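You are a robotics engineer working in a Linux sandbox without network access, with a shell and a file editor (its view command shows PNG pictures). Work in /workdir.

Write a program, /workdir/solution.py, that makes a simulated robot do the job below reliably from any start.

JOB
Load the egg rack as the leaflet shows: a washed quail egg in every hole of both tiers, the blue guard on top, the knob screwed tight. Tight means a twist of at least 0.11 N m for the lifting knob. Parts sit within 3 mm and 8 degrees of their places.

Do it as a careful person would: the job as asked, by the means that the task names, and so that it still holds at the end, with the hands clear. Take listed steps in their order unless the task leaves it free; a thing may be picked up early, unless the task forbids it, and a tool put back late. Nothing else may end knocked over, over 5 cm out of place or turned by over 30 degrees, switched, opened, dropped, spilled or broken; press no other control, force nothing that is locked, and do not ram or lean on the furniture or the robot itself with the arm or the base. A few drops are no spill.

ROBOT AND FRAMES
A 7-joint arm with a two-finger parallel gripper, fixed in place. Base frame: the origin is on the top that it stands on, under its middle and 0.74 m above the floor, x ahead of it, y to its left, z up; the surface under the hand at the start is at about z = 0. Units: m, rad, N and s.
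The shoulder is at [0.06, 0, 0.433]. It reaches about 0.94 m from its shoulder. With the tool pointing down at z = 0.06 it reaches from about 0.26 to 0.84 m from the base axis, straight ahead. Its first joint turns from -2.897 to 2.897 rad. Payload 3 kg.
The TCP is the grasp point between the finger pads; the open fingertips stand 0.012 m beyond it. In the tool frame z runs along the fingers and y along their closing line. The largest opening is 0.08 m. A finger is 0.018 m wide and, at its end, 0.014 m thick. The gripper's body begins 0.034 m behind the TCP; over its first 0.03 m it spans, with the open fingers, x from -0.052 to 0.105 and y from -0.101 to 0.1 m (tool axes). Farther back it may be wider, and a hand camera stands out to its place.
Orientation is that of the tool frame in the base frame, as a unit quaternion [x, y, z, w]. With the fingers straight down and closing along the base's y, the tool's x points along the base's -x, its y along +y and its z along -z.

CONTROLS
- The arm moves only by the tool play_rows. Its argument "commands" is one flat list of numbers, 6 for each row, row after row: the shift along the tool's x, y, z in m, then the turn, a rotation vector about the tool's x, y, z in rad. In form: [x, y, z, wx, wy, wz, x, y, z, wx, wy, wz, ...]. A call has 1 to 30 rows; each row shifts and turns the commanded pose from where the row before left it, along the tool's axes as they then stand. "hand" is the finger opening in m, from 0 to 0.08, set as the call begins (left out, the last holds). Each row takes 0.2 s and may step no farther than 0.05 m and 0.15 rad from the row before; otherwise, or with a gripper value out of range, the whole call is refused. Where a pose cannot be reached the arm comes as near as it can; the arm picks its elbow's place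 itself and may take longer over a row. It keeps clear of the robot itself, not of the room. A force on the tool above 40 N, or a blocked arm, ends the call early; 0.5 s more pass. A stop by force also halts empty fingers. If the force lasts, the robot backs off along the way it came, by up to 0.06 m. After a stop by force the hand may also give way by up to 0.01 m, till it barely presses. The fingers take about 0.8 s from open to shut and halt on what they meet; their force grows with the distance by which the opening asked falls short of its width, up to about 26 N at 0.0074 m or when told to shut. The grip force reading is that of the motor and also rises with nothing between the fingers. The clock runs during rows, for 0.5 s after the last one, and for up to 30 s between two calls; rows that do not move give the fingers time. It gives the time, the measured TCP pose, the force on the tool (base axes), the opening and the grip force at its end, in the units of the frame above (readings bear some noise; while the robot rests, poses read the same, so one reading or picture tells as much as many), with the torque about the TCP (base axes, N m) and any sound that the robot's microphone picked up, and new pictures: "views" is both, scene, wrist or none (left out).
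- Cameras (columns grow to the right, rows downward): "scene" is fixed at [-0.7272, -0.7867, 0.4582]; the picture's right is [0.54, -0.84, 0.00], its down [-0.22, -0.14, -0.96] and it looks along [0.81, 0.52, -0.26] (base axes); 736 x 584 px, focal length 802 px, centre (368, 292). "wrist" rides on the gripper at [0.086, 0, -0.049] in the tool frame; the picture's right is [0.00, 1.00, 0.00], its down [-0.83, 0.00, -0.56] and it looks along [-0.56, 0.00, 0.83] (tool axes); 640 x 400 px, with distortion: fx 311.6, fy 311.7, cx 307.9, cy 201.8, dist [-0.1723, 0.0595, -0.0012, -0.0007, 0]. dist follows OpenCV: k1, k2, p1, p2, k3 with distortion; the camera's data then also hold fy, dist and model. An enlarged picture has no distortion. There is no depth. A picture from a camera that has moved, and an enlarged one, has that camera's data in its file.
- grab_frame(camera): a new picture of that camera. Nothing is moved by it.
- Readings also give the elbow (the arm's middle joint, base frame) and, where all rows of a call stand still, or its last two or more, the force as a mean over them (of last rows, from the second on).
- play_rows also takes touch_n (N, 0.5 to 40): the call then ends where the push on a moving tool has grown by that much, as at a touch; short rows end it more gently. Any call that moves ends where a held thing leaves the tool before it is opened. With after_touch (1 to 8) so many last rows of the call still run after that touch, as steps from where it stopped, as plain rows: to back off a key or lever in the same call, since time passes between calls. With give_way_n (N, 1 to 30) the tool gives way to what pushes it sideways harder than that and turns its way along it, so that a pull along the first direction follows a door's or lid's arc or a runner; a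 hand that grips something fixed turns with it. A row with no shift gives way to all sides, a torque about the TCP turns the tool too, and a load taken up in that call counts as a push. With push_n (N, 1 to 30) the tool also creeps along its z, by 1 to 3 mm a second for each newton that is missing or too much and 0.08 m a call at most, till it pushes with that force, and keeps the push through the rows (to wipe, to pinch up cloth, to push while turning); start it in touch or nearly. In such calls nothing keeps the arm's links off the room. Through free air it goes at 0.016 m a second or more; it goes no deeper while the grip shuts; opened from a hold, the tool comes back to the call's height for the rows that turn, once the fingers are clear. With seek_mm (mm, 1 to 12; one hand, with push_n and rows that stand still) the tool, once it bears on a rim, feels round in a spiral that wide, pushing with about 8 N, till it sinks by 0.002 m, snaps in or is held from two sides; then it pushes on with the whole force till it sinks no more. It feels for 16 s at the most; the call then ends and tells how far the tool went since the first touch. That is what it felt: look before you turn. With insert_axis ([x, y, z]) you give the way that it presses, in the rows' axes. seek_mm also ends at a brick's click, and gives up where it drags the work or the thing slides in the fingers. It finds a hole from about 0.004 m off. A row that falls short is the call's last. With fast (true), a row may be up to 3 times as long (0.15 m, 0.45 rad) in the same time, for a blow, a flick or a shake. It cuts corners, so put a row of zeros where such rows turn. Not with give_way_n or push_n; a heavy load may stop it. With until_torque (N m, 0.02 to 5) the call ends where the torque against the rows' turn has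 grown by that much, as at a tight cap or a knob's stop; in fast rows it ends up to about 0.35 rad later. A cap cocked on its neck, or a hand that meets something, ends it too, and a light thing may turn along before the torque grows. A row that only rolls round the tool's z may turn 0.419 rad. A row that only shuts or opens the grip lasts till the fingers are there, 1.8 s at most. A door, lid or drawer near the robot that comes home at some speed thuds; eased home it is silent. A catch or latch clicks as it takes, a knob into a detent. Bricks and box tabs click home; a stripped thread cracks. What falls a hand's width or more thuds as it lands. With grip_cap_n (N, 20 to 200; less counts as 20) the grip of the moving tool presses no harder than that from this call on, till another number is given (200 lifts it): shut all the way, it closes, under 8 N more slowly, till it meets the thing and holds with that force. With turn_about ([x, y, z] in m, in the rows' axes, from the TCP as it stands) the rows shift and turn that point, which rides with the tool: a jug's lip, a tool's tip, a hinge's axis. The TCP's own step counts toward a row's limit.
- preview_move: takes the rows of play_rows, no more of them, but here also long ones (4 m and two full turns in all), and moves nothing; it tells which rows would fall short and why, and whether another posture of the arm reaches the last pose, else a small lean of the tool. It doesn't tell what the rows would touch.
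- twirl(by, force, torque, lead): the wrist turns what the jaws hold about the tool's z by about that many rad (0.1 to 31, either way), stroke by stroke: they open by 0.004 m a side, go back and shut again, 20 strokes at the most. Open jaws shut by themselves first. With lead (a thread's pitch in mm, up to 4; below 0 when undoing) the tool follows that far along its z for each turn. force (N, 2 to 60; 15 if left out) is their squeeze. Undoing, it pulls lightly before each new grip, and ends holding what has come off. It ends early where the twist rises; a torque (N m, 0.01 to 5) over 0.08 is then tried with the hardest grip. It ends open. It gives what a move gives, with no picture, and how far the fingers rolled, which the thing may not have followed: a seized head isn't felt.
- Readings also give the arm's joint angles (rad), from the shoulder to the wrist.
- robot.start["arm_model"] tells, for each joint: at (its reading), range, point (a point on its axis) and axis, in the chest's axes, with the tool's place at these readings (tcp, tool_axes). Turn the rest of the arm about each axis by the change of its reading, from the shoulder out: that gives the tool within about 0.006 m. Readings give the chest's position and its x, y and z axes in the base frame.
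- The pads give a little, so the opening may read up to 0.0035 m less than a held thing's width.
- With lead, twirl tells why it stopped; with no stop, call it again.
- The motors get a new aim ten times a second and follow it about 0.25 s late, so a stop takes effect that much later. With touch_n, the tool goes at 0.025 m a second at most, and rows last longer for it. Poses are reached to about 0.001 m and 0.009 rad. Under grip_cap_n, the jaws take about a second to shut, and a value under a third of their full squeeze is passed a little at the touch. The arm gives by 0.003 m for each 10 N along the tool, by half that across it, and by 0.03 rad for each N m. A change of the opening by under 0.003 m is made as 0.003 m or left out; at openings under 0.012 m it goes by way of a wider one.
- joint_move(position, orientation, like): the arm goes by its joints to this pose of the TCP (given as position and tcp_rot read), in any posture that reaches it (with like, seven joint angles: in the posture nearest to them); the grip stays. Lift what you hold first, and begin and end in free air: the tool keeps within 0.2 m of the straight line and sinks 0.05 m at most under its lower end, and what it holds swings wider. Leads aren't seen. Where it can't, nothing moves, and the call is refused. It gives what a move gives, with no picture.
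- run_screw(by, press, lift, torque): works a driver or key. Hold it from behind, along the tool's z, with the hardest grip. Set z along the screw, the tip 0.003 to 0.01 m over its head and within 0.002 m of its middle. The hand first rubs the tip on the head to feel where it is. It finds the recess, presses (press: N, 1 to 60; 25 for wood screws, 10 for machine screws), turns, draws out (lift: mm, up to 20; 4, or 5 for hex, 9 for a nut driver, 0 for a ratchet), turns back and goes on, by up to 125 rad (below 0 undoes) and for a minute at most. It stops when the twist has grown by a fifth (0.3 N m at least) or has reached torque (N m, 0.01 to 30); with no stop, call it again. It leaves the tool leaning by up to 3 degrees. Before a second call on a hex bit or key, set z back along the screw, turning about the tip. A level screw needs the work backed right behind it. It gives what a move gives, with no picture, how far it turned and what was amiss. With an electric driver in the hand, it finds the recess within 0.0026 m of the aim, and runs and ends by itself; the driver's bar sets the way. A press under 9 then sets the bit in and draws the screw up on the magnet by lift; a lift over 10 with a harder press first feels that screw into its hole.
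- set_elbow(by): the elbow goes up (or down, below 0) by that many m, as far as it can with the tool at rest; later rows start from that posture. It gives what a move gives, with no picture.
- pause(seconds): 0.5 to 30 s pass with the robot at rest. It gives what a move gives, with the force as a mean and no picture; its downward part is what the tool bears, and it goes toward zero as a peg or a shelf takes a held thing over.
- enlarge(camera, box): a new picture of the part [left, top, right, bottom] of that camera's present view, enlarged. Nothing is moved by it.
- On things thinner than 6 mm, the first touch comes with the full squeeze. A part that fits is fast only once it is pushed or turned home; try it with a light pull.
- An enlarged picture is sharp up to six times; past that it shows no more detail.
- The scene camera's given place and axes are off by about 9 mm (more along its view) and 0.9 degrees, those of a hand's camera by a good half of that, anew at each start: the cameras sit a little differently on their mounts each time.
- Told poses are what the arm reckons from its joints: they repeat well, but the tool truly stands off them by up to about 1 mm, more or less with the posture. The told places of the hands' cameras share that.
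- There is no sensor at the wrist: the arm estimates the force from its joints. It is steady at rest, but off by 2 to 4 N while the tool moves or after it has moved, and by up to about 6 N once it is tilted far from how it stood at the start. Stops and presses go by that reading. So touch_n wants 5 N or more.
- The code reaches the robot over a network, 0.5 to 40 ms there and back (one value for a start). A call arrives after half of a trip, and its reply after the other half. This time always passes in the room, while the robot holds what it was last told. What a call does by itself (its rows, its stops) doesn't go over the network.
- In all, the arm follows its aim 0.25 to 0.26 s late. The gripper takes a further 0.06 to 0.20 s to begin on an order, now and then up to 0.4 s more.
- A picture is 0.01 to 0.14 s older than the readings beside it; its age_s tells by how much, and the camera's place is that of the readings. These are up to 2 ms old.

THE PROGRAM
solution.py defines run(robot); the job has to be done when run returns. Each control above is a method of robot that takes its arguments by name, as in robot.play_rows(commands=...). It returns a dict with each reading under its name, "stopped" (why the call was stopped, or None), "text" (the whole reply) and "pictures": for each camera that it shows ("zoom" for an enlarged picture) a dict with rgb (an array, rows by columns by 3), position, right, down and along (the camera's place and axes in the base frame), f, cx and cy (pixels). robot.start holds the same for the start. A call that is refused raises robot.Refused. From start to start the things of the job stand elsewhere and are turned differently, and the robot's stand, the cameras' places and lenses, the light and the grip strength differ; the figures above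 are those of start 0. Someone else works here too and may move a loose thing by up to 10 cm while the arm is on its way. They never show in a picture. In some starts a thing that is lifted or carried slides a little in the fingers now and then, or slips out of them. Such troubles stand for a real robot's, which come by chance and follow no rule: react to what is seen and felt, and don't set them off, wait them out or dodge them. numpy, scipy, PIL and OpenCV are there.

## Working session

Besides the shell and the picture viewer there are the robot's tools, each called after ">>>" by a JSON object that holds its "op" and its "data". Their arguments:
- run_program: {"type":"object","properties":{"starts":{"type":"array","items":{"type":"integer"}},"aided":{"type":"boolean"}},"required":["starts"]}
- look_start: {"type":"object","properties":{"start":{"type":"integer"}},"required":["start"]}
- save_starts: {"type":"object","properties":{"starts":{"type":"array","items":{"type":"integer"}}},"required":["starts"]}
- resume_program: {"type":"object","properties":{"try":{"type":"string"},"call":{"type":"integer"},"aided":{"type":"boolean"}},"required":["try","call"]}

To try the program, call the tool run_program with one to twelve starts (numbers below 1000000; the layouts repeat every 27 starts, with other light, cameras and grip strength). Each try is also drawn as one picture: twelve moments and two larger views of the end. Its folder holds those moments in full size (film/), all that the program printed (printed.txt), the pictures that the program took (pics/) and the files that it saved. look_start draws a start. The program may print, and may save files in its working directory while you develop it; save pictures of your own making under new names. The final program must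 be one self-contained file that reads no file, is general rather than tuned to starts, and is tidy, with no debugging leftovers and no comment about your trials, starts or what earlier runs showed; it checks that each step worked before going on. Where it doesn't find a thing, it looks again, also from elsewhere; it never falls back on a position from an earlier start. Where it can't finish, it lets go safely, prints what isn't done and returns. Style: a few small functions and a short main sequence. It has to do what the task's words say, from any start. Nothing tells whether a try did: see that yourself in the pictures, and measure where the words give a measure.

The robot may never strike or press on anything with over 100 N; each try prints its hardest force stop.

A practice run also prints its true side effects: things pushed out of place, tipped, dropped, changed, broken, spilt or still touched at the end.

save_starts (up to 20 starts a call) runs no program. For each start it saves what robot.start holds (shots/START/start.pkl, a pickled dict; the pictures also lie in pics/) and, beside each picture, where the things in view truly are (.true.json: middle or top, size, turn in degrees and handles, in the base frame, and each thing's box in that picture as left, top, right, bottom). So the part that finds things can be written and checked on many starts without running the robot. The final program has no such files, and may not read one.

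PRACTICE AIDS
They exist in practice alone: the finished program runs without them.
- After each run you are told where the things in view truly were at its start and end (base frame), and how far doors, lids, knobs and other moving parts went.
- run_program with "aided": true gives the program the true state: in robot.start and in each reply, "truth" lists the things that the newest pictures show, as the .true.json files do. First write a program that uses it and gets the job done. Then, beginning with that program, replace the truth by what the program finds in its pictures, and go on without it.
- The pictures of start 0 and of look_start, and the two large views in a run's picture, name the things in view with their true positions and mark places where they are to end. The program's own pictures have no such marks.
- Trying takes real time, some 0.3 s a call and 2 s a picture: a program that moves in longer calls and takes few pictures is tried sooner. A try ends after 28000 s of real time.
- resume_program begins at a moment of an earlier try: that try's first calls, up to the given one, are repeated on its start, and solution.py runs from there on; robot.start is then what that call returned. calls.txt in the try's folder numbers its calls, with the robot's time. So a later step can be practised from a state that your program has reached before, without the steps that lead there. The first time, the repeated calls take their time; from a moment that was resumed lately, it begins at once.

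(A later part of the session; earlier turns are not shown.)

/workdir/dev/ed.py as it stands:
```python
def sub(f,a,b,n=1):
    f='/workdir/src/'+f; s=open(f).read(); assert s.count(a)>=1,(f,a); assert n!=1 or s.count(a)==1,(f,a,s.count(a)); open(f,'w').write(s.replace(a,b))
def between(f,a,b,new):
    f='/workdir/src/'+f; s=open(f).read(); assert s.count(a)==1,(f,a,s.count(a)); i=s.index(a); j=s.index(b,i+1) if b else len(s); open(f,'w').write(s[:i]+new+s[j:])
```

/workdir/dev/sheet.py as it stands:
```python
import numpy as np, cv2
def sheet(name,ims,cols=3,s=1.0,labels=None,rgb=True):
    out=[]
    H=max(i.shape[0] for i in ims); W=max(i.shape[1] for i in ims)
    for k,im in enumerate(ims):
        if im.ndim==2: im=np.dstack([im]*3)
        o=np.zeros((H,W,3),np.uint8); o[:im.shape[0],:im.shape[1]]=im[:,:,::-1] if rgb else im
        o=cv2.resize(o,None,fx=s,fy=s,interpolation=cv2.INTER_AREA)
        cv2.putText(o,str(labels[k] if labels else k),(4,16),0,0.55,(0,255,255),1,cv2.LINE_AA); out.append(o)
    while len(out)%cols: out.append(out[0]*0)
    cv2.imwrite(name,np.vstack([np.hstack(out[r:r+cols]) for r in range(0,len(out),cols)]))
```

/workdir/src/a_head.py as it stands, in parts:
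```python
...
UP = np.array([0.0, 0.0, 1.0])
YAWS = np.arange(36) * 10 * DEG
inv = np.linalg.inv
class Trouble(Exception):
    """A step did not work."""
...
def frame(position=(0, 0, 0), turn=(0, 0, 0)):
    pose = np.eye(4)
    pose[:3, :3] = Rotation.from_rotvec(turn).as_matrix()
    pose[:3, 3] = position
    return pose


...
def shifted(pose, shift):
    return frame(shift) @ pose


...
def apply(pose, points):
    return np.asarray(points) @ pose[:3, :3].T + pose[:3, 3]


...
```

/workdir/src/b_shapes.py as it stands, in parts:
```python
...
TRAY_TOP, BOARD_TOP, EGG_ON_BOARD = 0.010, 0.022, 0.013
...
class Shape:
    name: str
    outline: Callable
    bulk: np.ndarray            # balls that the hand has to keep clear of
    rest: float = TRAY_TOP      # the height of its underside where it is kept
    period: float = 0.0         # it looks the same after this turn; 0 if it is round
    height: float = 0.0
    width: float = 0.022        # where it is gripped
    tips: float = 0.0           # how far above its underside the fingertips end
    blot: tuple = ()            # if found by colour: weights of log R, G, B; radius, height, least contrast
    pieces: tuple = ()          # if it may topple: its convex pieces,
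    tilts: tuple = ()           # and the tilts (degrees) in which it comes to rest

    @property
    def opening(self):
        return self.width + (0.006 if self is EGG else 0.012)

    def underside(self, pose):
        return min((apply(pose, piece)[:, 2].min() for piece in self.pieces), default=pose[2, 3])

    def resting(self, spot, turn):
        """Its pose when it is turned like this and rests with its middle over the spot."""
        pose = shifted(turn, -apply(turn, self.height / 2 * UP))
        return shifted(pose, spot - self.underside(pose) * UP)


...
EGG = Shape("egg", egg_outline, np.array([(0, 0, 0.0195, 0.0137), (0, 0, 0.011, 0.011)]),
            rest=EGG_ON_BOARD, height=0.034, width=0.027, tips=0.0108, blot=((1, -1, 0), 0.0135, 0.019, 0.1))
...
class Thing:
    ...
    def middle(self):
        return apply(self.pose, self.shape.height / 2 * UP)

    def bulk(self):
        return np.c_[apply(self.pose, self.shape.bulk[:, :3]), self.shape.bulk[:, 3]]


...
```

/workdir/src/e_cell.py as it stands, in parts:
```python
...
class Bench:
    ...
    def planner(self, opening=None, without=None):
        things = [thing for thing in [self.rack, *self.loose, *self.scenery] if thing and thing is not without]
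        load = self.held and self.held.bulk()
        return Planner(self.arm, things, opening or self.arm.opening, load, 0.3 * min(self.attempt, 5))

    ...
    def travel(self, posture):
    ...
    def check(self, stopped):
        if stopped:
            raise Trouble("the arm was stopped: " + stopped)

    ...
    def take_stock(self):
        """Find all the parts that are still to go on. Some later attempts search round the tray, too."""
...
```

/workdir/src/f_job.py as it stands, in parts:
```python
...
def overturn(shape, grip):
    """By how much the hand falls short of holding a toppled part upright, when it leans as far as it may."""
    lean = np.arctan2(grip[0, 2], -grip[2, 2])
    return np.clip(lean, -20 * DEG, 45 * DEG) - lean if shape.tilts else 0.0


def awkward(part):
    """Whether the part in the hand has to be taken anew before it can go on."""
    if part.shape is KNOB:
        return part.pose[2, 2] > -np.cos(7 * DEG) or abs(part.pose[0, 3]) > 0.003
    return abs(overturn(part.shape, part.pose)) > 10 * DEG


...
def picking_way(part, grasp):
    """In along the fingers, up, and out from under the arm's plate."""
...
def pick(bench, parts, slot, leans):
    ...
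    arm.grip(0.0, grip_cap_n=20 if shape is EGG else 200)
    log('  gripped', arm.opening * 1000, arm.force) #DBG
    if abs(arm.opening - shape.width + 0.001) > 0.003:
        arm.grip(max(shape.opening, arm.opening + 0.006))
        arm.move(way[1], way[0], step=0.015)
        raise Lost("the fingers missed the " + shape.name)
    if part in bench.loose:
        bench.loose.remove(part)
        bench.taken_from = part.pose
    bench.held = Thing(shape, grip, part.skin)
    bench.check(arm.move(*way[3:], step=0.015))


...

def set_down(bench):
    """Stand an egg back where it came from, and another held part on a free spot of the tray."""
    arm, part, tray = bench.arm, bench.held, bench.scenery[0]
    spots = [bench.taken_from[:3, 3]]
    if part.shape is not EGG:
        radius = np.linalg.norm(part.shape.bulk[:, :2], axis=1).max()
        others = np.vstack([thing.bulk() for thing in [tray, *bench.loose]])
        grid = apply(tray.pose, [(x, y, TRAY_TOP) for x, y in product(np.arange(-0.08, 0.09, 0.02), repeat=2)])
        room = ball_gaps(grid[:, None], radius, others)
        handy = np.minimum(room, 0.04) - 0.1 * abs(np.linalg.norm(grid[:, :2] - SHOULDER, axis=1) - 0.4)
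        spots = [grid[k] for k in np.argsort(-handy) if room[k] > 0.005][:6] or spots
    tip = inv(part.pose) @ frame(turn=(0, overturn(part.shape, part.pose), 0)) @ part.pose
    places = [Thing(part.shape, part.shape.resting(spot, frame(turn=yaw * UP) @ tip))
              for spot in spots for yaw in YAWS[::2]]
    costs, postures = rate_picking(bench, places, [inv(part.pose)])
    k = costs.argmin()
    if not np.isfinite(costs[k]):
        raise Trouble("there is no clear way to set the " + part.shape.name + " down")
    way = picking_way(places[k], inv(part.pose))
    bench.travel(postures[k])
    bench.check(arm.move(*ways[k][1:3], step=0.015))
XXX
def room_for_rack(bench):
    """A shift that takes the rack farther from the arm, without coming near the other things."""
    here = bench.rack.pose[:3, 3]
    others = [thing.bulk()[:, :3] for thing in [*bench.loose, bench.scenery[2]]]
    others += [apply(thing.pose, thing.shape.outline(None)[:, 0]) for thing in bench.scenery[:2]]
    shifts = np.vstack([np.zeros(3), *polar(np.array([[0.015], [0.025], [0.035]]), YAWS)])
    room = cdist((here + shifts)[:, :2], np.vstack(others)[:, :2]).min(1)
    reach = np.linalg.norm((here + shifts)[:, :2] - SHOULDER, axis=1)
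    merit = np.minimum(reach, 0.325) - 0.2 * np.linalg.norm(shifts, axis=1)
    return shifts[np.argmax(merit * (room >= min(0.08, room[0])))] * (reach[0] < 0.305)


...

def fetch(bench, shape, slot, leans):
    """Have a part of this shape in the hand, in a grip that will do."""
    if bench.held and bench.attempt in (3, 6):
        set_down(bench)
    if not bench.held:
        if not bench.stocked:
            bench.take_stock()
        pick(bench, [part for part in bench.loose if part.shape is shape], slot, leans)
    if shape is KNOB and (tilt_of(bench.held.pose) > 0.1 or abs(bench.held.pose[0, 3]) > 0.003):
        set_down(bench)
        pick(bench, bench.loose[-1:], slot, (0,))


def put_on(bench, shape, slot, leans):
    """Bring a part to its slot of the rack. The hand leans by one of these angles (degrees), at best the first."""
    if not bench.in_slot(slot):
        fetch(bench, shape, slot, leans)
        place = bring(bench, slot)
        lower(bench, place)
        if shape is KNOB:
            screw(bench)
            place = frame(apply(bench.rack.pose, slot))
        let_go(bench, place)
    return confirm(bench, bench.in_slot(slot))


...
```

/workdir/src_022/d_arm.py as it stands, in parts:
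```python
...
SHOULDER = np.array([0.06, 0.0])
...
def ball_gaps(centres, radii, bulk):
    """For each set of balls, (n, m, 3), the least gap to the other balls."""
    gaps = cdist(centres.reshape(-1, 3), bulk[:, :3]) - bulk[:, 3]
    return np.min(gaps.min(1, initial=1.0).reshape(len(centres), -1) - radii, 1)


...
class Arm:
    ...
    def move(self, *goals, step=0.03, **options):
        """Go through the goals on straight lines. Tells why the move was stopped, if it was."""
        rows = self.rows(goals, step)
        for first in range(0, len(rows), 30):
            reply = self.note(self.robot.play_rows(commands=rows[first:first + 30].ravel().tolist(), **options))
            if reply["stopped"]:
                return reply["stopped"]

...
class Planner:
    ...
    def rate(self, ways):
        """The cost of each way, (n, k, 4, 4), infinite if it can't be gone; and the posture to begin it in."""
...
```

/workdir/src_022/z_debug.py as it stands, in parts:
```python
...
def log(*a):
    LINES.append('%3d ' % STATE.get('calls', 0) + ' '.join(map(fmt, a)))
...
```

```bash
cd /workdir && cat src/e_cell.py src/z_debug.py build.sh; cat dev/mock.py; diff src_022/f_job.py src/f_job.py | tail -120
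```

```text
# ---------------------------------------------------------------- knowing where things are

WORK_MIDDLE, WORK_SPAN = np.array([0.38, 0.05]), 0.62
RAYS_PAST_DISC = np.array([(0, -0.45, 1), (0.6, -0.4, 1), (-0.6, -0.4, 1)])     # in the camera's axes


def find(shape, views, middle, span, cell=0.002, count=1, besides=(), yaws=None, taken=()):
    taken = [*taken] + [(thing.pose[:2, 3], 0.07 if thing.shape.period else 0.02) for thing in besides]
    poses = search(shape, views, middle, span, cell, count, yaws, taken)
    if len(poses) < count:
        raise Lost("can't find the " + shape.name)
    return [Thing(shape, pose) for pose in poses]


class Bench:
    """The robot, with what it knows of the things round it."""

    def __init__(self, robot):
        self.robot, self.arm = robot, Arm(robot)
        picture = robot.start["pictures"]["wrist"]
        axes = Rotation.from_matrix(np.column_stack([picture[k] for k in ("right", "down", "along")]))
        self.mount = inv(self.arm.pose) @ frame(picture["position"], axes.as_rotvec())      # the camera on the tool
        self.lens = View(picture, self.arm.pose, self.arm.opening, self.mount)
        self.wanted = [GUARD, TIER, TIER, SPACER, KNOB] + [EGG] * 12
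        self.scenery = []                       # the tray, the egg board, the leaflet and the wall
        self.loose, self.stocked = [], False
        self.rack, self.mounted = None, []      # the poses of mounted parts are in the rack's frame
        self.held = None                        # and that of a held part in the tool's
        self.taken_from, self.post_yaw = None, 0.0
        self.attempt = 0                        # later attempts at a step leave more of its way to chance

    def planner(self, opening=None, without=None):
        things = [thing for thing in [self.rack, *self.loose, *self.scenery] if thing and thing is not without]
        load = self.held and self.held.bulk()
        return Planner(self.arm, things, opening or self.arm.opening, load, 0.3 * min(self.attempt, 5))

    def aside(self, most):
        """An angle by which later attempts look from elsewhere."""
        return CHANCE.uniform(-most, most) * (self.attempt > 0)

    def travel(self, posture):
        route = self.planner().route(posture)
        if not route:
            self.check(self.arm.rise())
            route = self.planner().route(posture)
        if not route:
            raise Trouble("there is no clear way for the arm")
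        for joints in route:
            self.check(self.arm.swing(joints))

    def check(self, stopped):
        if stopped:
            raise Trouble("the arm was stopped: " + stopped)

    def picture(self, thing=None, margin=0.0, masked=True):
        """A view from where the hand is: the whole one, or enlarged round a thing."""
        self.arm.rest()
        if thing is None:
            picture = self.robot.grab_frame(camera="wrist")["pictures"]["wrist"]
        else:
            camera = self.arm.pose @ self.mount
            points = apply(thing.pose, thing.shape.outline(apply(inv(thing.pose), camera[:3, 3]))[:, 0])
            pixels = self.lens.pixels(points[:, None] + polar(margin, YAWS[::4]), camera).reshape(-1, 2)
            size = np.array(self.lens.free.shape[::-1])
            low, high = np.clip(pixels.min(0) - 6, 0, size - size // 6), np.clip(pixels.max(0) + 6, 0, size)
            box = np.r_[low, np.maximum(high, low + size // 6)].astype(int).tolist()
            picture = self.robot.enlarge(camera="wrist", box=box)["pictures"]["zoom"]
        view = View(picture, self.arm.pose, self.arm.opening, self.mount)
        if self.held and masked:
            bulk = self.held.bulk()
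            view.hide(apply(self.arm.pose, bulk[:, None, :3] + (bulk[:, 3, None, None] + 0.002)
                            * np.vstack([np.eye(3), -np.eye(3)])).reshape(-1, 3))
        keep(view, picture, self) #DBG
        return view

    def face(self, point, distances, turns, ray=(0, 0, 1)):
        """Go where the camera has the point on a ray, with the tool turned in one of these ways."""
        rays = RAYS_PAST_DISC if self.held and self.held.shape.period else np.array([ray])
        spots = [apply(self.mount, distance * ray / np.linalg.norm(ray)) for distance in distances for ray in rays]
        tools = np.array([shifted(turn, point - apply(turn, spot)) for spot in spots for turn in turns])
        costs, postures = self.planner().rate(tools[:, None])
        costs += 0.1 * np.repeat(np.arange(len(spots)), len(turns))
        costs[tools[:, 2, 3] < (TRAVEL_HEIGHT if self.held else 0)] = np.inf
        if np.isfinite(costs.min()):
            self.travel(postures[costs.argmin()])
        return np.isfinite(costs.min())

    def views_round(self, thing, height, stations):
        """Enlarged views of a thing, each from about one station: bearing, lean (degrees) and distance."""
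        point = apply(thing.pose, height * UP)
        outward = np.arctan2(*(point[:2] - SHOULDER)[::-1]) + self.aside(25) * DEG
        for bearing, lean, distance in stations:
            turns = [attitude(outward + (bearing + off) * DEG, (lean + more) * DEG)
                     for off in (-25, 0, 25) for more in (-8, 8)]
            if self.face(point, (distance, distance + 0.05, distance + 0.1), turns):
                yield self.picture(thing, 0.012)

    def fan(self):
        """Views of the whole top, from high above."""
        self.check(self.arm.move(shifted(self.arm.pose, (0.42 - self.arm.pose[2, 3]) * UP)))
        for azimuth in (np.array([80, 40, 0, -40, -80]) + self.aside(20)) * DEG * np.copysign(1, self.arm.pose[1, 3]):
            goal = shifted(attitude(azimuth, 15 * DEG), polar(0.33, azimuth, 0.5) + np.r_[SHOULDER, 0])
            self.travel(self.arm.inverse(goal[None], np.array([[azimuth, 0, 0, 2.2, 0, 1.2, 0]]), 20)[0][0])
            yield self.picture()

    def overview(self, point):
        """A whole view from above a point."""
        outward = np.arctan2(*(point[:2] - SHOULDER)[::-1]) + self.aside(40) * DEG
        turns = [attitude(outward + off * DEG, lean * DEG) for off in (-25, 0, 25) for lean in (8, 20)]
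        self.face(np.r_[point[:2], 0.02], (0.44, 0.52), turns, (0, -0.18, 1))
        return self.picture()

    def look_down(self, point):
        """Hold the camera right over a point."""
        outward = np.arctan2(*(point[:2] - SHOULDER)[::-1]) + self.aside(40) * DEG
        self.face(point, (0.24, 0.29), [attitude(outward + off * DEG, 34 * DEG) for off in (-30, 0, 30)])

    def get_bearings(self):
        """Find the rack, the tray and the leaflet, and check the camera's mount by views of one tier."""
        views = list(self.fan())
        guard, = find(GUARD, views, WORK_MIDDLE, WORK_SPAN, 0.003)
        tiers = find(TIER, views, guard.pose[:2, 3], 0.3, count=2, besides=[guard])
        self.rack, = find(rack_shape([]), views, guard.pose[:2, 3], 0.4, besides=[guard, *tiers], yaws=[0])
        between = (tiers[0].pose[:3, 3] + tiers[1].pose[:3, 3]) / 2
        tray, = find(TRAY, views, between, 0.16, 0.004, yaws=np.arange(0, np.pi, 2 * DEG))
        if apply(inv(tray.pose), between)[0] > 0:
            tray.pose = tray.pose @ frame(turn=np.pi * UP)
        leaflet, = find(LEAFLET, views, self.rack.pose[:3, 3] + 0.25 * tray.pose[:3, 0], 0.22, 0.005,
                        yaws=yaw_of(tray.pose) + np.arange(-24, 25, 2) * DEG)
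        board, = find(BOARD, views, 1.8 * self.rack.pose[:3, 3] - 0.8 * tray.pose[:3, 3], 0.25, 0.004,
                      yaws=yaw_of(tray.pose) + np.arange(-24, 25, 2) * DEG)
        wall = Thing(WALL, upright(leaflet.pose[:2, 3], 0.0, yaw_of(board.pose)))
        self.scenery, self.loose = [tray, board, leaflet, wall], [guard, *tiers]
        self.refit_scenery(views)
        tiers.sort(key=lambda thing: abs(np.linalg.norm(thing.pose[:2, 3] - SHOULDER) - 0.45))
        tier = tiers[self.attempt % 2]
        close = list(self.views_round(tier, 0.003, ((-90, 40, 0.17), (-40, 0, 0.25), (0, 40, 0.28),
                                                    (40, 0, 0.18), (90, 40, 0.19), (170, 5, 0.19))))
        self.mount = self.mount @ mount_error_from(tier, close, views)
        for view in views:
            view.camera = view.tool @ self.mount
        self.refit_scenery(views)
        self.spot_rack(views)

    def spot_rack(self, views):
        rack, discs = self.rack, [thing for thing in self.loose if thing.shape.period]
        rack.pose = find(rack.shape, views, rack.pose[:3, 3], 0.14, besides=discs, yaws=[yaw_of(rack.pose)])[0].pose

    def refit_scenery(self, views):
        for thing in self.scenery[:3]:
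            thing.pose, match = fit(thing.shape, thing.pose, views, windows=(0.02, 0.012, 0.008, 0.005))
            log('scenery', thing.shape.name, thing.pose, match) #DBG
            mark(views, thing) #DBG

    def take_stock(self):
        """Find all the parts that are still to go on. Some later attempts search round the tray, too."""
        tray, board, _, wall = (thing.pose for thing in self.scenery)
        views = [self.overview(pose[:3, 3]) for pose in (tray, self.rack.pose, board)]
        span, taken = 0.2, []
        if self.attempt in (2, 4, 6):
            views += self.fan()
            span, taken = 0.45, [(apply(wall, (20, 0, 0))[:2], 20), (STAND.mean(0), 0.22)]
        found = []
        for shape in dict.fromkeys(self.wanted):
            where = (board[:3, 3], 0.2) if shape is EGG else (tray[:3, 3], span)
            found += find(shape, views, *where, count=self.wanted.count(shape), besides=[self.rack, *found],
                          taken=() if shape is EGG else taken)
        for thing in (thing for thing in found if thing.shape is not EGG):
            thing.pose[2, 3] *= np.all(abs(apply(inv(tray), thing.pose[:3, 3])[:2]) < TRAY_SIZE / 2)
            thing.pose = fit(thing.shape, thing.pose, views, windows=(0.007, 0.005, 0.004, 0.003))[0]
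        self.loose, self.stocked = found, True
        for thing in found: #DBG
            log('stock', thing.shape.name, thing.pose) #DBG
            mark(views, thing) #DBG

    def measure_rack(self):
        """Find the rack, and measure its place and the turn of its hexagon from several sides."""
        rack = self.rack
        self.spot_rack([self.overview(rack.pose[:3, 3])])
        stations = [(bearing, 0, 0.17) for bearing in (-70, 0, 70, 125, -125, 180)]
        views = list(islice(self.views_round(rack, 0.1, stations), 3))
        if len(views) < 2:
            raise Trouble("can't get a view of the rack")
        pose = fit(rack.shape, find(rack.shape, views, rack.pose[:3, 3], 0.02, 0.001,
                                    yaws=[yaw_of(rack.pose)])[0].pose, views)[0]
        pose = scan(rack.shape, [pose @ frame(turn=yaw * UP) for yaw in np.arange(-30, 30) * DEG], views, 0.0001)
        rack.pose, match = fit(rack.shape, pose, views, windows=(0.0007, 0.0005, 0.0003, 0.0003))
        log('post', rack.pose, match) #DBG
        mark(views, rack) #DBG
        if match < FAIR_MATCH:
            raise Trouble("can't make out the rack's post")
        self.post_yaw = yaw_of(rack.pose)

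    def sight(self, thing):
        """Measure a thing that stands in front of the camera. Gives how far it is from where it was thought."""
        view, shape, was = self.picture(thing, 0.025), thing.shape, thing.middle()
        spot, guesses = np.r_[was[:2], shape.underside(thing.pose)], [thing.pose]
        for pose in search(shape, [view], was, 0.014, 0.001, 1, [yaw_of(thing.pose)] if thing is self.rack else None):
            spot[:2], turn = pose[:2, 3], wrapped(yaw_of(pose) - yaw_of(thing.pose), shape.period or 1e-9)
            guesses.append(nudged(thing.pose, np.r_[spot[:2] - was[:2], 0, turn * UP]))
        ways = LEVEL[:2] if thing is self.rack and not self.mounted else LEVEL
        pose, match = best_of(fit(shape, scan(shape, round_about(guess, 0.006), [view], 0.0005), [view], ways)
                              for guess in guesses)
        if shape.tilts:
            pose, match = best_of([(pose, match + 0.04), any_way_up(shape, spot, view)])
        log('sight', shape.name, pose, 'match', match, 'moved', apart(pose, thing.pose) * 1000) #DBG
        mark([view], Thing(shape, pose)) #DBG
        if match < (0.6 if shape.tilts else FAIR_MATCH):
            return np.inf
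        followed = follow_speckles(thing.skin, view, pose) if thing.skin else None
        thing.pose = pose if followed is None else followed
        if shape is EGG and not thing.skin:
            thing.skin = speckles(view, pose)
        return np.linalg.norm(thing.middle() - was)

    def measure_held(self):
        """See how the part lies in the fingers: it may have slid along the pads, or swung round them."""
        shape, guess = self.held.shape, self.arm.pose @ self.held.pose
        view = self.picture(Thing(shape, guess), 0.014, masked=False)
        along, across = view.tool[:3, [0, 2]].T, view.tool[:3, 1]
        ways = np.vstack([np.c_[0.003 * along, 0 * along], np.r_[0, 0, 0, 0.02 * across]])
        ways = ANY_WAY if shape.period else ways[:2] if shape is EGG else ways
        near = scan(shape, round_about(guess, 0.004, along), [view], 0.0003)
        far = scan(shape, [shifted(view.tool @ frame(PAD, (0, swing * DEG, 0)) @ frame(-PAD) @ self.held.pose,
                                   slide * UP + drift * np.cross(across, UP))
                           for swing in ([0] if shape is EGG else range(-18, 19, 3))
                           for slide in np.arange(-0.016, 0.004, 0.0015)
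                           for drift in np.arange(-0.008, 0.009, 0.002)], [view], 0.0005)
        near, far = fit(shape, near, [view], ways, FINE[2:]), fit(shape, far, [view], ways)
        pose, match = near if near[1] > far[1] - 0.02 else far
        log('  fits', near[1], far[1]) #DBG
        change = inv(view.tool) @ pose @ inv(self.held.pose) #DBG
        log('held', shape.name, 'shift', (pose[:3, 3] - guess[:3, 3]) * 1000, 'turn', Rotation.from_matrix(change[:3, :3]).as_rotvec() / DEG, 'match', match, 'width', self.arm.opening * 1000) #DBG
        mark([view], Thing(shape, pose)) #DBG
        if match < FAIR_MATCH:
            raise Trouble("can't make out the " + shape.name + " in the hand")
        self.held.pose = inv(view.tool) @ pose

    def in_slot(self, slot):
        return next((part for part in self.mounted if np.linalg.norm(part.pose[:3, 3] - slot) < 0.01), None)

    def mount_part(self, part):
        self.wanted.remove(part.shape)
        if part.shape.period:
            self.rack.pose = upright(self.rack.pose[:2, 3], 0.0, self.post_yaw)
        self.mounted.append(Thing(part.shape, inv(self.rack.pose) @ part.pose, part.skin))
        self.rack.shape = rack_shape(self.mounted)

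    def unmount(self, part):
        self.wanted.append(part.shape)
        self.mounted.remove(part)
        self.rack.shape = rack_shape(self.mounted)

    def inspect(self, part):
        """The pose in which the camera finds a mounted part, from here or from elsewhere; None if it doesn't."""
        thing = Thing(part.shape, self.rack.pose @ part.pose)
        others = self.views_round(thing, 0.0, [(bearing, 22, 0.2) for bearing in (0, -90, 90)])
        for view in chain([self.picture(thing, 0.01)], others):
            pose, match = fit(thing.shape, scan(thing.shape, round_about(thing.pose, 0.003), [view], 0.0005), [view])
            log('placed', part.shape.name, (pose - thing.pose)[:3, 3] * 1000, match) #DBG
            mark([view], Thing(part.shape, pose)) #DBG
            if match > FAIR_MATCH and apart(pose, thing.pose) < 0.005:
                pose = follow_speckles(part.skin, view, pose) if part.skin else pose
                if pose is not None:
                    return pose


import pickle, time, traceback
KEPT, STATE, T0 = [], {}, time.time()
def fmt(x):
    if isinstance(x, np.ndarray) and x.shape == (4, 4):
        return '(%.1f %.1f %.1f y%.1f t%.1f)' % (*x[:3, 3] * 1000, yaw_of(x) / DEG, tilt_of(x) / DEG)
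    if isinstance(x, np.ndarray): return '[' + ' '.join('%.2f' % v for v in x.ravel()) + ']'
    return '%.2f' % x if isinstance(x, float) else str(x)
LINES = []
def log(*a):
    LINES.append('%3d ' % STATE.get('calls', 0) + ' '.join(map(fmt, a)))
def keep(view, picture, bench):
    view.index = len(KEPT)
    KEPT.append(dict(picture=dict(picture, rgb=cv2.imencode('.png', picture['rgb'])[1]), tool=view.tool, opening=bench.arm.opening, mount=bench.mount,
                     free=cv2.imencode('.png', view.free)[1], marks=[], call=STATE.get('calls', 0), mounted=[(t.shape.name, t.pose) for t in bench.mounted],
                     held=bench.held and (bench.held.shape.name, bench.held.pose.copy()), truth=STATE.get('truth')))
    STATE['bench'] = bench
def mark(views, thing):
    for v in views: KEPT[v.index]['marks'].append((thing.shape.name, thing.pose.copy()))
    LINES[-1] += ' pic ' + ','.join(str(v.index) for v in views)
class Spy:
    def __init__(s, robot): s.r, s.start, s.Refused = robot, robot.start, robot.Refused
    def __getattr__(s, name):
        def call(**k):
            STATE['calls'] = STATE.get('calls', 0) + 1
            try: reply = getattr(s.r, name)(**k)
            except s.r.Refused as e:
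                log('REFUSED', name, str(e)); raise
            if reply.get('truth'): STATE['truth'] = reply['truth']
            extra = [l for l in reply['text'].split('\n') if l.split(':')[0] not in ('time', 'position', 'tcp_rot', 'wrist_force', 'ft_torque', 'grip_width', 'gripper_force', 'joint angles', 'elbow', 'chest position', 'chest axes', "joints allow a turn about the tool's z of", 'taken', 'every row is in reach', 'mean force') and name not in ('enlarge', 'pause') and not l.startswith('truth')]
            if reply['stopped'] or extra: log('NOTE', name, str(extra or reply['stopped']).replace('the force on the tool changed by as much as was asked', 'touch').split('; the commanded')[0], np.array(reply.get('position', [0])) * 1000)
            if name == 'joint_move' and abs(np.array(reply['joint angles']) - k['like']).max() > 0.25: log('POSTURE', np.array(k['like']), np.array(reply['joint angles']))
            STATE['time'] = reply.get('time', STATE.get('time'))
            return reply
        return call
real_run = run
def run(robot):
    try: real_run(Spy(robot))
    except Exception:
        log(traceback.format_exc()); print(traceback.format_exc()[-120:])
    b = STATE.get('bench')
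    open('log.txt', 'w').write('\n'.join(LINES) + '\n')
    pickle.dump(dict(kept=KEPT, start={k: v for k, v in robot.start.items()}), open('kept.pkl', 'wb'))
    print('mounted', b and len(b.mounted), 'real %.0f s, cpu %.0f s' % (time.time() - T0, time.process_time()))
#!/bin/bash
# build.sh [final]
cd /workdir
if [ "$1" = final ]; then cat src/[a-f]_*.py | grep -v '#DBG$' > solution.py; else cat src/[a-f]_*.py src/z_debug.py > solution.py; fi
python3 -c "import ast;ast.parse(open('solution.py').read())"; wc -l solution.py
# mock.py RUN... : control flow and planning on a kinematic robot, vision stubbed by the run's logged stock
exec(open('/workdir/dev/off.py').read())
import re,os
VERB=os.environ.get('V')
def log(*a):
    s=' '.join(map(fmt,a))
    if VERB or a[0] in('TROUBLE','!','  route','room') : print('   ',s)
    if a[0]=='grasp' and len(a)>4: OUT.append('%s%.1f/%d'%(a[1][0],a[2],round(a[8])))
def keep(*a): pass
class Mock:
    class Refused(Exception): pass
    def __init__(s,run):
        s.start=load(run)['start']; s.m=Arm(Fake(s.start)); s.q=s.m.joints; s.w=0.08; s.held=None; s.calls=0; s.things=[]; seen={}
        for l in open(f'/workdir/runs/{run}/log.txt'):
            g=re.match(r' *(\d+) +(scenery|stock|search) ([a-z ]+?) (?:[\d.]+ )?\((\S+) (\S+) (\S+) y(\S+)',l)
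            if not g: continue
            p=upright((float(g[4])/1e3,float(g[5])/1e3),float(g[6])/1e3,float(g[7])*DEG)
            if g[2]=='scenery' or g[3]=='rack' and 'rack' not in seen: seen[g[3]]=p
            if g[2]=='stock' and len(s.things)<17: s.things.append([g[3],p])
        s.things+=[[k,v] for k,v in seen.items()]
    def tool(s): return s.m.forward(s.q[None])[0][0]
    def reply(s,stopped=None,text=''):
        s.calls+=1; T=s.tool(); pic=s.start['pictures']['wrist']
        if s.held: s.held[0][1]=T@s.held[1]
        return {'position':T[:3,3],'tcp_rot':Rotation.from_matrix(T[:3,:3]).as_quat(),'joint angles':s.q,'grip_width':s.w,'wrist_force':[0,0,0],'ft_torque':[0,0,0],'stopped':stopped,'text':text,'pictures':{'wrist':pic,'zoom':pic}}
    def follow(s,commands):
        T,q,ok=s.tool(),s.q,True
        for r in np.reshape(commands,(-1,6)):
            T=T@frame(r[:3],r[3:]); j,a=s.m.inverse(T[None],q[None],7,0.2); q=j[0]; ok=ok and a[0]
        return q,ok
    def play_rows(s,commands,hand=None,**k):
        if hand==0:
            near=[t for t in s.things if t[0] in('egg','tier','guard','spacer','knob') and np.linalg.norm(apply(t[1],SH[t[0]].height*.7*UP)-s.tool()[:3,3])<0.02]
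            near=near or [t for t in s.things if t[0]=='rack' and np.linalg.norm(apply(t[1],0.055*UP)-s.tool()[:3,3])<0.02]
            s.w=(0.01 if near[0][0]=='rack' else SH[near[0][0]].width-0.001) if near else 0
            if near: s.held=(near[0],inv(s.tool())@near[0][1])
        elif hand is not None: s.w=hand; s.held=None
        s.q,ok=s.follow(commands)
        if not ok: log('!','row falls short')
        if s.held and s.held[0][0]!='egg' and k.get('touch_n')==8 and min(abs((s.tool()@s.held[1])[2,3]+0.0045-z) for z in(.024,.057,.073,.106,.1273))<0.001:
            s.q=s.m.inverse(shifted(s.tool(),0.0043*UP)[None],s.q[None],8,0)[0][0]
        return s.reply()
    def preview_move(s,commands): return s.reply(text='' if s.follow(commands)[1] else 'would fall short')
    def joint_move(s,position,orientation,like): s.q=np.array(like); return s.reply()
    def pause(s,**k): return s.reply()
    enlarge=grab_frame=pause
    def twirl(s,**k):
        s.q=s.m.inverse(upright(s.tool()[:2,3],0.142,0)[None]@frame(-s.tool()[:3,3])@s.tool(),s.q[None],8,0)[0][0]; s.w=0.042; s.reply(); s.held=None
        return dict(s.reply(stopped='the torque asked for',text=''),**{'fingers rolled':36})
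def search(shape,views,middle,span,cell,count=1,yaws=None,taken=()):
    out=[p.copy() for n,p in R.things if n==shape.name and abs(p[:2,3]-middle[:2]).max()<=span and abs(p[2,3]-shape.rest)<0.006 and all(np.linalg.norm(p[:2,3]-xy)>r for xy,r in taken)]
    return sorted(out,key=lambda p:np.linalg.norm(p[:2,3]-middle[:2]))[:count]
def fit(shape,pose,views,ways=None,windows=None): return pose,1.0
def scan(shape,poses,views,blur): return poses[len(poses)//2]
def follow_speckles(skin,view,pose): return pose
def speckles(*a): return (1,)
def mount_error_from(*a): return np.eye(4)
if os.path.exists('/workdir/dev/mock_extra.py'): exec(open('/workdir/dev/mock_extra.py').read())
for r in sys.argv[1:]:
    R=Mock(r); OUT=[]; t0=time.time()
    try: real_run(R)
    except Exception: print(traceback.format_exc()[-500:])
    print(r,'calls',R.calls,'%.0fs'%(time.time()-t0),' '.join(OUT),flush=True)
5c5
< ATTEMPTS = 8
---
> ATTEMPTS = 10
16c16
<     """How far the hand has to stay above its grasp of a leaning part, lest a fingertip touch what that stands on."""
---
>     """How far the hand has to stay above its grasp of a leaning part, lest a fingertip touch what that rests on."""
19c19,32
<     return max(0.0, part.pose[2, 3] + part.shape.tips - 0.001 - lowest)
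---
>     return max(0.0, part.shape.underside(part.pose) + (0.0098 if part.shape is EGG else 0.0025) - lowest)
> 
> 
> def overturn(shape, grip):
>     """By how much the hand falls short of holding a toppled part upright, when it leans as far as it may."""
>     lean = np.arctan2(grip[0, 2], -grip[2, 2])
>     return np.clip(lean, -20 * DEG, 45 * DEG) - lean if shape.tilts else 0.0
> 
> 
> def awkward(part):
>     """Whether the part in the hand has to be taken anew before it can go on."""
>     if part.shape is KNOB:
>         return part.pose[2, 2] > -np.cos(7 * DEG) or abs(part.pose[0, 3]) > 0.003
>     return abs(overturn(part.shape, part.pose)) > 10 * DEG
26c39
< def picking_way(shape, pose, grasp):
---
> def picking_way(part, grasp):
28c41,42
<     away = np.r_[pose[:2, 3] - np.clip(pose[:2, 3], *STAND), 0]
---
>     tool = shifted(part.pose @ grasp, raised_for(part, grasp) * UP)
>     away = np.r_[part.pose[:2, 3] - np.clip(part.pose[:2, 3], *STAND), 0]
30,32c44,51
<     out = away / gap * max(0, np.linalg.norm(shape.bulk[:, :2], axis=1).max() + 0.03 - gap)
<     return [backed(grasp, 0.08), backed(grasp, 0.02), grasp,
<             shifted(grasp, 0.04 * UP), shifted(grasp, 0.04 * UP + out), shifted(grasp, 0.08 * UP + out)]
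---
>     out = away / gap * max(0, np.linalg.norm(part.shape.bulk[:, :2], axis=1).max() + 0.03 - gap)
>     return [backed(tool, 0.08), backed(tool, 0.02), tool,
>             shifted(tool, 0.04 * UP), shifted(tool, 0.04 * UP + out), shifted(tool, 0.08 * UP + out)]
> 
> 
> def rate_picking(bench, part, grasps):
>     costs, postures = bench.planner(part.shape.opening, part).rate([picking_way(part, grasp) for grasp in grasps])
>     return costs + [150 * raised_for(part, grasp) for grasp in grasps], postures
67,71c86,87
<             lifts = np.array([raised_for(part, grasp) for grasp in grasps])
<             ways = [picking_way(shape, part.pose, shifted(part.pose @ grasp, lift * UP))
<                     for grasp, lift in zip(grasps, lifts)]
<             costs, postures = bench.planner(shape.opening, without=part).rate(ways)
<             costs += np.resize(placing, len(turns)) + 150 * lifts
---
>             costs, postures = rate_picking(bench, part, grasps)
>             costs += np.resize(placing, len(turns))
81a98,111
> def choose_rescue(bench, part):
>     """The way to take a toppled part from which the hand can turn it most nearly upright."""
>     waist = apply(part.pose, (part.shape.height - 0.008) * UP)
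>     yaws = np.arctan2(-part.pose[0, 1], part.pose[1, 1]) + YAWS[::18 if tilt_of(part.pose) > 1 else 2]
>     tools = [attitude(yaw, lean * DEG) for yaw in yaws for lean in range(-20, 40, 5)]
>     grasps = [inv(part.pose) @ shifted(tool, waist - apply(tool, PAD)) for tool in tools]
>     costs, postures = rate_picking(bench, part, grasps)
>     k = np.argmin(costs + [10 * abs(overturn(part.shape, inv(grasp))) for grasp in grasps])
>     log('rescue', part.shape.name, costs[k], tools[k], overturn(part.shape, inv(grasps[k])) / DEG, postures[k]) #DBG
>     if not np.isfinite(costs[k]):
>         raise Lost("there is no clear way to take the toppled " + part.shape.name)
>     return part, grasps[k], postures[k]
> 
> 
83,84c113,114
<     arm, shape = bench.arm, parts[0].shape
<     part, grasp, posture = choose_grasp(bench, parts, slot, leans)
---
>     arm, shape, toppled = bench.arm, parts[0].shape, parts[0].pose[2, 2] < 0.5
>     part, grasp, posture = choose_rescue(bench, parts[0]) if toppled else choose_grasp(bench, parts, slot, leans)
85a116
>     axis = part.pose[:3, 2]
88c119,121
<     way = picking_way(shape, part.pose, shifted(part.pose @ grasp, raised_for(part, grasp) * UP))
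---
>     if axis @ part.pose[:3, 2] < 0.9:
>         raise Trouble("the " + shape.name + " lies another way than was thought")
>     way = picking_way(part, grasp)
130a164,165
>     if awkward(bench.held):
>         raise Trouble("the " + shape.name + " has slid in the fingers")
163a199,200
>         if "nothing" in (reply["stopped"] or ""):
>             raise Lost("the knob has left the fingers")
216,218c253,256
<     places = [frame(spot, yaw * UP) for spot in spots for yaw in YAWS[::2]]
<     ways = [picking_way(part.shape, place, place @ inv(part.pose))[::-1] for place in places]
<     costs, postures = bench.planner(part.shape.opening).rate(ways)
---
>     tip = inv(part.pose) @ frame(turn=(0, overturn(part.shape, part.pose), 0)) @ part.pose
>     places = [Thing(part.shape, part.shape.resting(spot, frame(turn=yaw * UP) @ tip))
>               for spot in spots for yaw in YAWS[::2]]
>     costs, postures = rate_picking(bench, places, [inv(part.pose)])
221a260
>     way = picking_way(places[k], inv(part.pose))
224,231c263
<     arm.move(shifted(ways[k][3], -0.001 * UP), step=0.004, touch_n=8)
<     arm.grip(part.shape.opening)
<     bench.held = None
<     bench.loose.append(Thing(part.shape, places[k], part.skin))
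<     log('set down', places[k]) #DBG
<     bench.check(arm.move(*ways[k][4:], step=0.015))
< 
< 
---
> XXX
```

```bash
cd /workdir && cat dev/ed.py && python3 - <<'EOF'
exec(open('/workdir/dev/ed.py').read())
between('f_job.py','def set_down(bench):','def room_for_rack(bench):','''def free_spots(bench, shape):
    """Spots of the tray with room for a part, the handiest first."""
    tray = bench.scenery[0]
    grid = apply(tray.pose, [(x, y, TRAY_TOP) for x, y in product(np.arange(-0.08, 0.09, 0.02), repeat=2)])
    room = ball_gaps(grid[:, None], shape.radius, np.vstack([thing.bulk() for thing in [tray, *bench.loose]]))
    handy = np.minimum(room, 0.04) - 0.1 * abs(np.linalg.norm(grid[:, :2] - SHOULDER, axis=1) - 0.4)
    return [grid[k] for k in np.argsort(-handy) if room[k] > 0.005]


def set_down(bench):
    """Stand an egg back where it came from, and another held part on the tray, as nearly upright as may be."""
    arm, shape, grip = bench.arm, bench.held.shape, bench.held.pose
    spots = (free_spots(bench, shape)[:6] if shape is not EGG else []) or [bench.taken_from]
    tip = inv(grip) @ frame(turn=(0, overturn(shape, grip), 0)) @ grip
    places = list(product(spots, YAWS[::2]))
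    ways = [picking_way(Thing(shape, shape.resting(spot, frame(turn=yaw * UP) @ tip)), inv(grip))[::-1]
            for spot, yaw in places]
    costs, postures = bench.planner(shape.opening).rate(ways)
    k = costs.argmin()
    if not np.isfinite(costs[k]):
        raise Trouble("there is no clear way to set the " + shape.name + " down")
    bench.travel(postures[k])
    bench.check(arm.move(*ways[k][1:3], step=0.015))
    arm.move(shifted(ways[k][3], -0.001 * UP), step=0.004, touch_n=8)
    log('set down', ways[k][3] @ grip, (arm.pose - ways[k][3])[:3, 3] * 1000, arm.force) #DBG
    arm.grip(shape.opening)
    bench.loose.append(Thing(shape, frame(places[k][0], places[k][1] * UP), bench.held.skin))
    bench.held = None
    bench.check(arm.move(*ways[k][4:], step=0.015))


''')
between('f_job.py','def fetch(bench, shape, slot, leans):','def put_on(','''def fetch(bench, shape, slot, leans):
    """Have a part of this shape in the hand, in a grip that will do."""
    if bench.held and bench.attempt in (3, 6):
        set_down(bench)
    for _ in range(3):
        if not bench.held:
            if not bench.stocked:
                bench.take_stock()
            pick(bench, [part for part in bench.loose if part.shape is shape], slot, leans)
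        if not awkward(bench.held):
            return
        set_down(bench)
    raise Trouble("can't get a good grip of the " + shape.name)


''')
sub('f_job.py','bench.taken_from = part.pose','bench.taken_from = np.r_[part.middle()[:2], shape.underside(part.pose)]')
sub('f_job.py','np.linalg.norm(part.shape.bulk[:, :2], axis=1).max() + 0.03 - gap','part.shape.radius + 0.03 - gap')
sub('b_shapes.py','''    def underside(self, pose):''','''    @property
    def radius(self):
        return np.max(np.linalg.norm(self.bulk[:, :2], axis=1) + self.bulk[:, 3])

    def underside(self, pose):''')
EOF
grep -n "def room_for_rack" -A12 src/f_job.py; ls runs | tail -15; grep -h "room\|scenery leaflet\|^ *[0-9]* post" runs/022_start70/log.txt | head; grep -c . runs/022_start70/log.txt
```

```text
def sub(f,a,b,n=1):
    f='/workdir/src/'+f; s=open(f).read(); assert s.count(a)>=1,(f,a); assert n!=1 or s.count(a)==1,(f,a,s.count(a)); open(f,'w').write(s.replace(a,b))
def between(f,a,b,new):
    f='/workdir/src/'+f; s=open(f).read(); assert s.count(a)==1,(f,a,s.count(a)); i=s.index(a); j=s.index(b,i+1) if b else len(s); open(f,'w').write(s[:i]+new+s[j:])
273:def room_for_rack(bench):
274-    """A shift that takes the rack farther from the arm, without coming near the other things."""
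275-    here = bench.rack.pose[:3, 3]
276-    others = [thing.bulk()[:, :3] for thing in [*bench.loose, bench.scenery[2]]]
277-    others += [apply(thing.pose, thing.shape.outline(None)[:, 0]) for thing in bench.scenery[:2]]
278-    shifts = np.vstack([np.zeros(3), *polar(np.array([[0.015], [0.025], [0.035]]), YAWS)])
279-    room = cdist((here + shifts)[:, :2], np.vstack(others)[:, :2]).min(1)
280-    reach = np.linalg.norm((here + shifts)[:, :2] - SHOULDER, axis=1)
281-    merit = np.minimum(reach, 0.325) - 0.2 * np.linalg.norm(shifts, axis=1)
282-    return shifts[np.argmax(merit * (room >= min(0.08, room[0])))] * (reach[0] < 0.305)
283-
284-
285-def make_room(bench):
021_start51
021_start52
021_start53
022_start29
022_start35
022_start42
022_start45
022_start48
022_start52
022_start57
022_start60
022_start63
022_start66
022_start70
022_start75
 17 scenery leaflet (508.1 -236.1 0.0 y-38.8 t0.0) 0.00 pic 0,1,2,3,4
 47 scenery leaflet (498.4 -237.0 0.0 y-39.0 t0.0) 0.00 pic 0,1,2,3,4
77
```

```bash
cd /workdir && cat runs/022_start70/log.txt | cut -c1-170 | sed -n 1,60p; ls runs/022_start70; cat runs/022_start70/printed.txt | head -20
```

```text
 17   search guard 0.69 (215.0 -313.0 10.0 y50.0 t0.0)
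 17   search tier 0.85 (111.0 -225.0 10.0 y50.0 t0.0)
 17   search tier 0.85 (5.0 -347.0 10.0 y50.0 t0.0)
 17   search rack 0.62 (301.5 -138.5 0.0 y0.0 t0.0)
 17   search tray 0.71 (112.3 -331.7 0.0 y140.0 t0.0)
 17   search leaflet 0.55 (515.0 -242.2 0.0 y-38.0 t0.0)
 17   search egg board 0.88 (450.9 66.1 0.0 y-46.0 t0.0)
 17 scenery tray (110.2 -327.2 0.0 y-40.1 t0.0) 0.00 pic 0,1,2,3,4
 17 scenery egg board (452.2 71.8 0.0 y-45.4 t0.0) 0.30 pic 0,1,2,3,4
 17 scenery leaflet (508.1 -236.1 0.0 y-38.8 t0.0) 0.00 pic 0,1,2,3,4
 47   search tier 0.68 (1.0 -341.0 10.0 y50.0 t0.0)
 47   calib view 0.92
 47   search tier 0.58 (0.0 -344.0 10.0 y50.0 t0.0)
 47   calib view 0.91
 47   search tier 0.78 (4.0 -347.0 10.0 y50.0 t0.0)
 47   calib view 0.93
 47   search tier 0.48 (5.0 -347.0 10.0 y50.0 t0.0)
 47   calib view 0.90
 47   search tier 0.64 (9.0 -345.0 10.0 y50.0 t0.0)
 47   calib view 0.92
 47   search tier 0.42 (11.0 -335.0 10.0 y50.0 t0.0)
 47   calib view 0.90
 47 calib rms 0.09 6 5 0.15 [2.40 -3.63 5.44] [0.34 -0.23 0.25] change [0.21 -0.33 0.03] [-0.09 -0.05 0.16]
 47 scenery tray (107.1 -320.7 0.0 y-40.5 t0.0) 0.00 pic 0,1,2,3,4
 47 scenery egg board (448.2 67.9 0.0 y-45.8 t0.0) 0.45 pic 0,1,2,3,4
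 47 scenery leaflet (498.4 -237.0 0.0 y-39.0 t0.0) 0.00 pic 0,1,2,3,4
 47   search rack 0.59 (298.0 -134.0 0.0 y0.0 t0.0)
 57   search guard 0.82 (213.1 -306.7 10.0 y50.0 t0.0)
 57   search tier 0.86 (111.1 -218.7 10.0 y50.0 t0.0)
 57   search tier 0.85 (7.1 -340.7 10.0 y50.0 t0.0)
 57   search spacer 0.44 (98.9 -398.9 10.0 y0.0 t0.0)
 57   search knob 0.80 (87.7 -454.1 10.0 y0.0 t0.0)
 57   search egg 0.26 (354.5 52.2 13.0 y0.0 t0.0)
 57   search egg 0.25 (426.5 -21.8 13.0 y0.0 t0.0)
 57   search egg 0.25 (426.5 52.2 13.0 y0.0 t0.0)
 57   search egg 0.24 (500.5 50.2 13.0 y0.0 t0.0)
 57   search egg 0.22 (464.5 14.2 13.0 y0.0 t0.0)
 57   search egg 0.22 (390.5 14.2 13.0 y0.0 t0.0)
 57   search egg 0.21 (428.5 126.2 13.0 y0.0 t0.0)
 57   search egg 0.20 (500.5 124.2 13.0 y0.0 t0.0)
 57   search egg 0.19 (390.5 90.2 13.0 y0.0 t0.0)
 57   search egg 0.18 (464.5 88.2 13.0 y0.0 t0.0)
 57   search egg 0.17 (464.5 162.2 13.0 y0.0 t0.0)
 57   search egg 0.17 (538.5 86.2 13.0 y0.0 t0.0)
 57 stock guard (212.5 -306.7 10.0 y49.5 t0.0) pic 11,12,13
 57 stock tier (109.9 -219.2 10.0 y49.8 t0.0) pic 11,12,13
 57 stock tier (6.1 -341.1 10.0 y49.6 t0.0) pic 11,12,13
 57 stock spacer (98.5 -397.3 10.0 y0.0 t0.0) pic 11,12,13
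 57 stock knob (81.7 -452.4 10.0 y0.0 t0.0) pic 11,12,13
 57 stock egg (354.5 52.2 13.0 y0.0 t0.0) pic 11,12,13
 57 stock egg (426.5 -21.8 13.0 y0.0 t0.0) pic 11,12,13
 57 stock egg (426.5 52.2 13.0 y0.0 t0.0) pic 11,12,13
 57 stock egg (500.5 50.2 13.0 y0.0 t0.0) pic 11,12,13
 57 stock egg (464.5 14.2 13.0 y0.0 t0.0) pic 11,12,13
 57 stock egg (390.5 14.2 13.0 y0.0 t0.0) pic 11,12,13
 57 stock egg (428.5 126.2 13.0 y0.0 t0.0) pic 11,12,13
 57 stock egg (500.5 124.2 13.0 y0.0 t0.0) pic 11,12,13
 57 stock egg (390.5 90.2 13.0 y0.0 t0.0) pic 11,12,13
 57 stock egg (464.5 88.2 13.0 y0.0 t0.0) pic 11,12,13
 57 stock egg (464.5 162.2 13.0 y0.0 t0.0) pic 11,12,13
calls.txt
film
film.png
kept.pkl
log.txt
pics
printed.txt
solution.py
Not finished: can't get a view of the rack. Still to go on: 1 x guard, 2 x tier, 1 x spacer, 1 x knob, 12 x egg
mounted 0 real 148 s, cpu 19 s
```

```bash
cd /workdir && cat dev/off.py dev/mockall.sh; ls dev; ls runs | wc -l; grep -l "moved\|nudg" runs/*/printed.txt | head; cat shots/0/pics/000_scene.true.json | head -60
```

```text
import sys,pickle,time,json,glob; sys.path.insert(0,'/workdir/dev')
from sheet import sheet
for f in sorted(glob.glob('/workdir/src/[a-z]_*.py')): exec(compile(open(f).read(),f,'exec'))
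np.set_printoptions(precision=2,suppress=True,linewidth=160)
def log(*a): print(' '.join(map(fmt,a)))
def mark(*a): pass
SH={s.name:s for s in (TIER,GUARD,SPACER,KNOB,EGG,TRAY,BOARD,LEAFLET)}
def tool(p,q): return frame(p,Rotation.from_quat(q).as_rotvec())
def overlay(view,things,s=1,mask=False):
    im=cv2.resize(np.clip(view.rgb,0,255).astype(np.uint8),None,fx=s,fy=s,interpolation=cv2.INTER_CUBIC)
    if mask: im[cv2.resize(view.free,None,fx=s,fy=s)==0,1]=160
    for sh,pose in things:
        for u in view.strokes(sh,pose)[1]: cv2.circle(im,tuple((((u+.5)*s-.5)*16).astype(int)),14,(0,255,0) if sh.name in('spacer',) else (255,0,0),-1,cv2.LINE_AA,4)
    return im
def load(run): return pickle.load(open(sorted(glob.glob(f'/workdir/runs/{run}/kept.pkl'))[-1],'rb'))
def view_of(k,err=None):
    v=View(dict(k['picture'],rgb=cv2.imdecode(k['picture']['rgb'],-1)),k['tool'],k['opening'],k['mount'] if err is None else err)
    v.free=cv2.imdecode(k['free'],-1); return v
def shape_of(k,name): return rack_shape([Thing(SH[n],p) for n,p in k['mounted']]) if name=='rack' else SH[name]
class Fake:
    def __init__(s,start): s.start=start
#!/bin/bash
export OMP_NUM_THREADS=1; cd /workdir
printf '%s\n' ${@:-$(cat dev/layouts.txt)} | xargs -P2 -n1 sh -c 'python3 dev/mock.py $0 2>&1 | tail -14 > /tmp/mock_$0.txt; cat /tmp/mock_$0.txt'
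calib.pkl
e1.py
e2.py
e3.py
ed.py
egglog.py
eggs.py
exp_self.py
h14.npy
hand.py
held2.pkl
held2.py
heldr.py
inhand.py
kin.py
layouts.txt
lg.sh
lib0.py
meas.py
meas2.py
metric.pkl
metric.py
mock.py
mockall.sh
mounts.pkl
off.py
pass2.py
pics.py
recal.py
sheet.py
skin.py
skin2.py
skin3.py
skin4.py
skin5.py
skincases.pkl
solution_keep.py
stock.py
sum.py
tilt.py
tilt2.py
72
{"time_s": 0.0, "things": [{"name": "egg rack foot", "centre": [0.339, -0.101, 0.067], "size": [0.14, 0.14, 0.134], "yaw": -126.0, "tilt": 0, "foot_top_z": [0.0, 0.134], "box": [333, 282, 417, 374]}, {"name": "egg tier", "centre": [0.151, -0.176, 0.027], "size": [0.131, 0.133, 0.033], "yaw": -137.0, "tilt": 0, "foot_top_z": [0.01, 0.043], "box": [302, 377, 395, 421]}, {"name": "washed quail egg", "centre": [0.489, 0.186, 0.03], "size": [0.027, 0.027, 0.034], "yaw": -135.0, "tilt": 0, "foot_top_z": [0.013, 0.047], "box": [287, 289, 301, 302]}, {"name": "washed quail egg", "centre": [0.453, 0.15, 0.03], "size": [0.027, 0.027, 0.034], "yaw": -45.0, "tilt": 0, "foot_top_z": [0.013, 0.047], "box": [291, 295, 304, 309]}, {"name": "washed quail egg", "centre": [0.416, 0.113, 0.03], "size": [0.027, 0.027, 0.034], "yaw": 45.0, "tilt": 0, "foot_top_z": [0.013, 0.047], "box": [294, 303, 308, 317]}, {"name": "washed quail egg", "centre": [0.379, 0.076, 0.03], "size": [0.027, 0.027, 0.034], "yaw": 135.0, "tilt": 0, "foot_top_z": [0.013, 0.047], "box": [297, 310, 312, 326]}, {"name": "washed quail egg", "centre": [0.526, 0.15, 0.03], "size": [0.027, 0.027, 0.034], "yaw": -135.0, "tilt": 0, "foot_top_z": [0.013, 0.047], "box": [313, 287, 327, 301]}, {"name": "washed quail egg", "centre": [0.489, 0.113, 0.03], "size": [0.027, 0.027, 0.034], "yaw": -45.0, "tilt": 0, "foot_top_z": [0.013, 0.047], "box": [317, 294, 331, 308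]}, {"name": "egg tier", "centre": [0.034, -0.286, 0.027], "size": [0.131, 0.133, 0.033], "yaw": -137.0, "tilt": 0, "foot_top_z": [0.01, 0.043], "box": [315, 423, 422, 478]}, {"name": "washed quail egg", "centre": [0.453, 0.076, 0.03], "size": [0.027, 0.027, 0.034], "yaw": 45.0, "tilt": 0, "foot_top_z": [0.013, 0.047], "box": [321, 301, 335, 316]}, {"name": "washed quail egg", "centre": [0.416, 0.04, 0.03], "size": [0.027, 0.027, 0.034], "yaw": 135.0, "tilt": 0, "foot_top_z": [0.013, 0.047], "box": [325, 309, 340, 324]}, {"name": "washed quail egg", "centre": [0.563, 0.113, 0.03], "size": [0.027, 0.027, 0.034], "yaw": -135.0, "tilt": 0, "foot_top_z": [0.013, 0.047], "box": [339, 286, 352, 300]}, {"name": "washed quail egg", "centre": [0.526, 0.076, 0.03], "size": [0.027, 0.027, 0.034], "yaw": -45.0, "tilt": 0, "foot_top_z": [0.013, 0.047], "box": [343, 293, 357, 307]}, {"name": "washed quail egg", "centre": [0.489, 0.04, 0.03], "size": [0.027, 0.027, 0.034], "yaw": 45.0, "tilt": 0, "foot_top_z": [0.013, 0.047], "box": [348, 300, 362, 314]}, {"name": "washed quail egg", "centre": [0.452, 0.003, 0.03], "size": [0.027, 0.027, 0.034], "yaw": 135.0, "tilt": 0, "foot_top_z": [0.013, 0.047], "box": [353, 307, 368, 323]}, {"name": "orange spacer", "centre": [0.188, -0.359, 0.018], "size": [0.023, 0.022, 0.016], "yaw": 49.0, "tilt": 0, "foot_top_z": [0.01, 0.026], "box": [468, 408, 485, 426]}]}
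```

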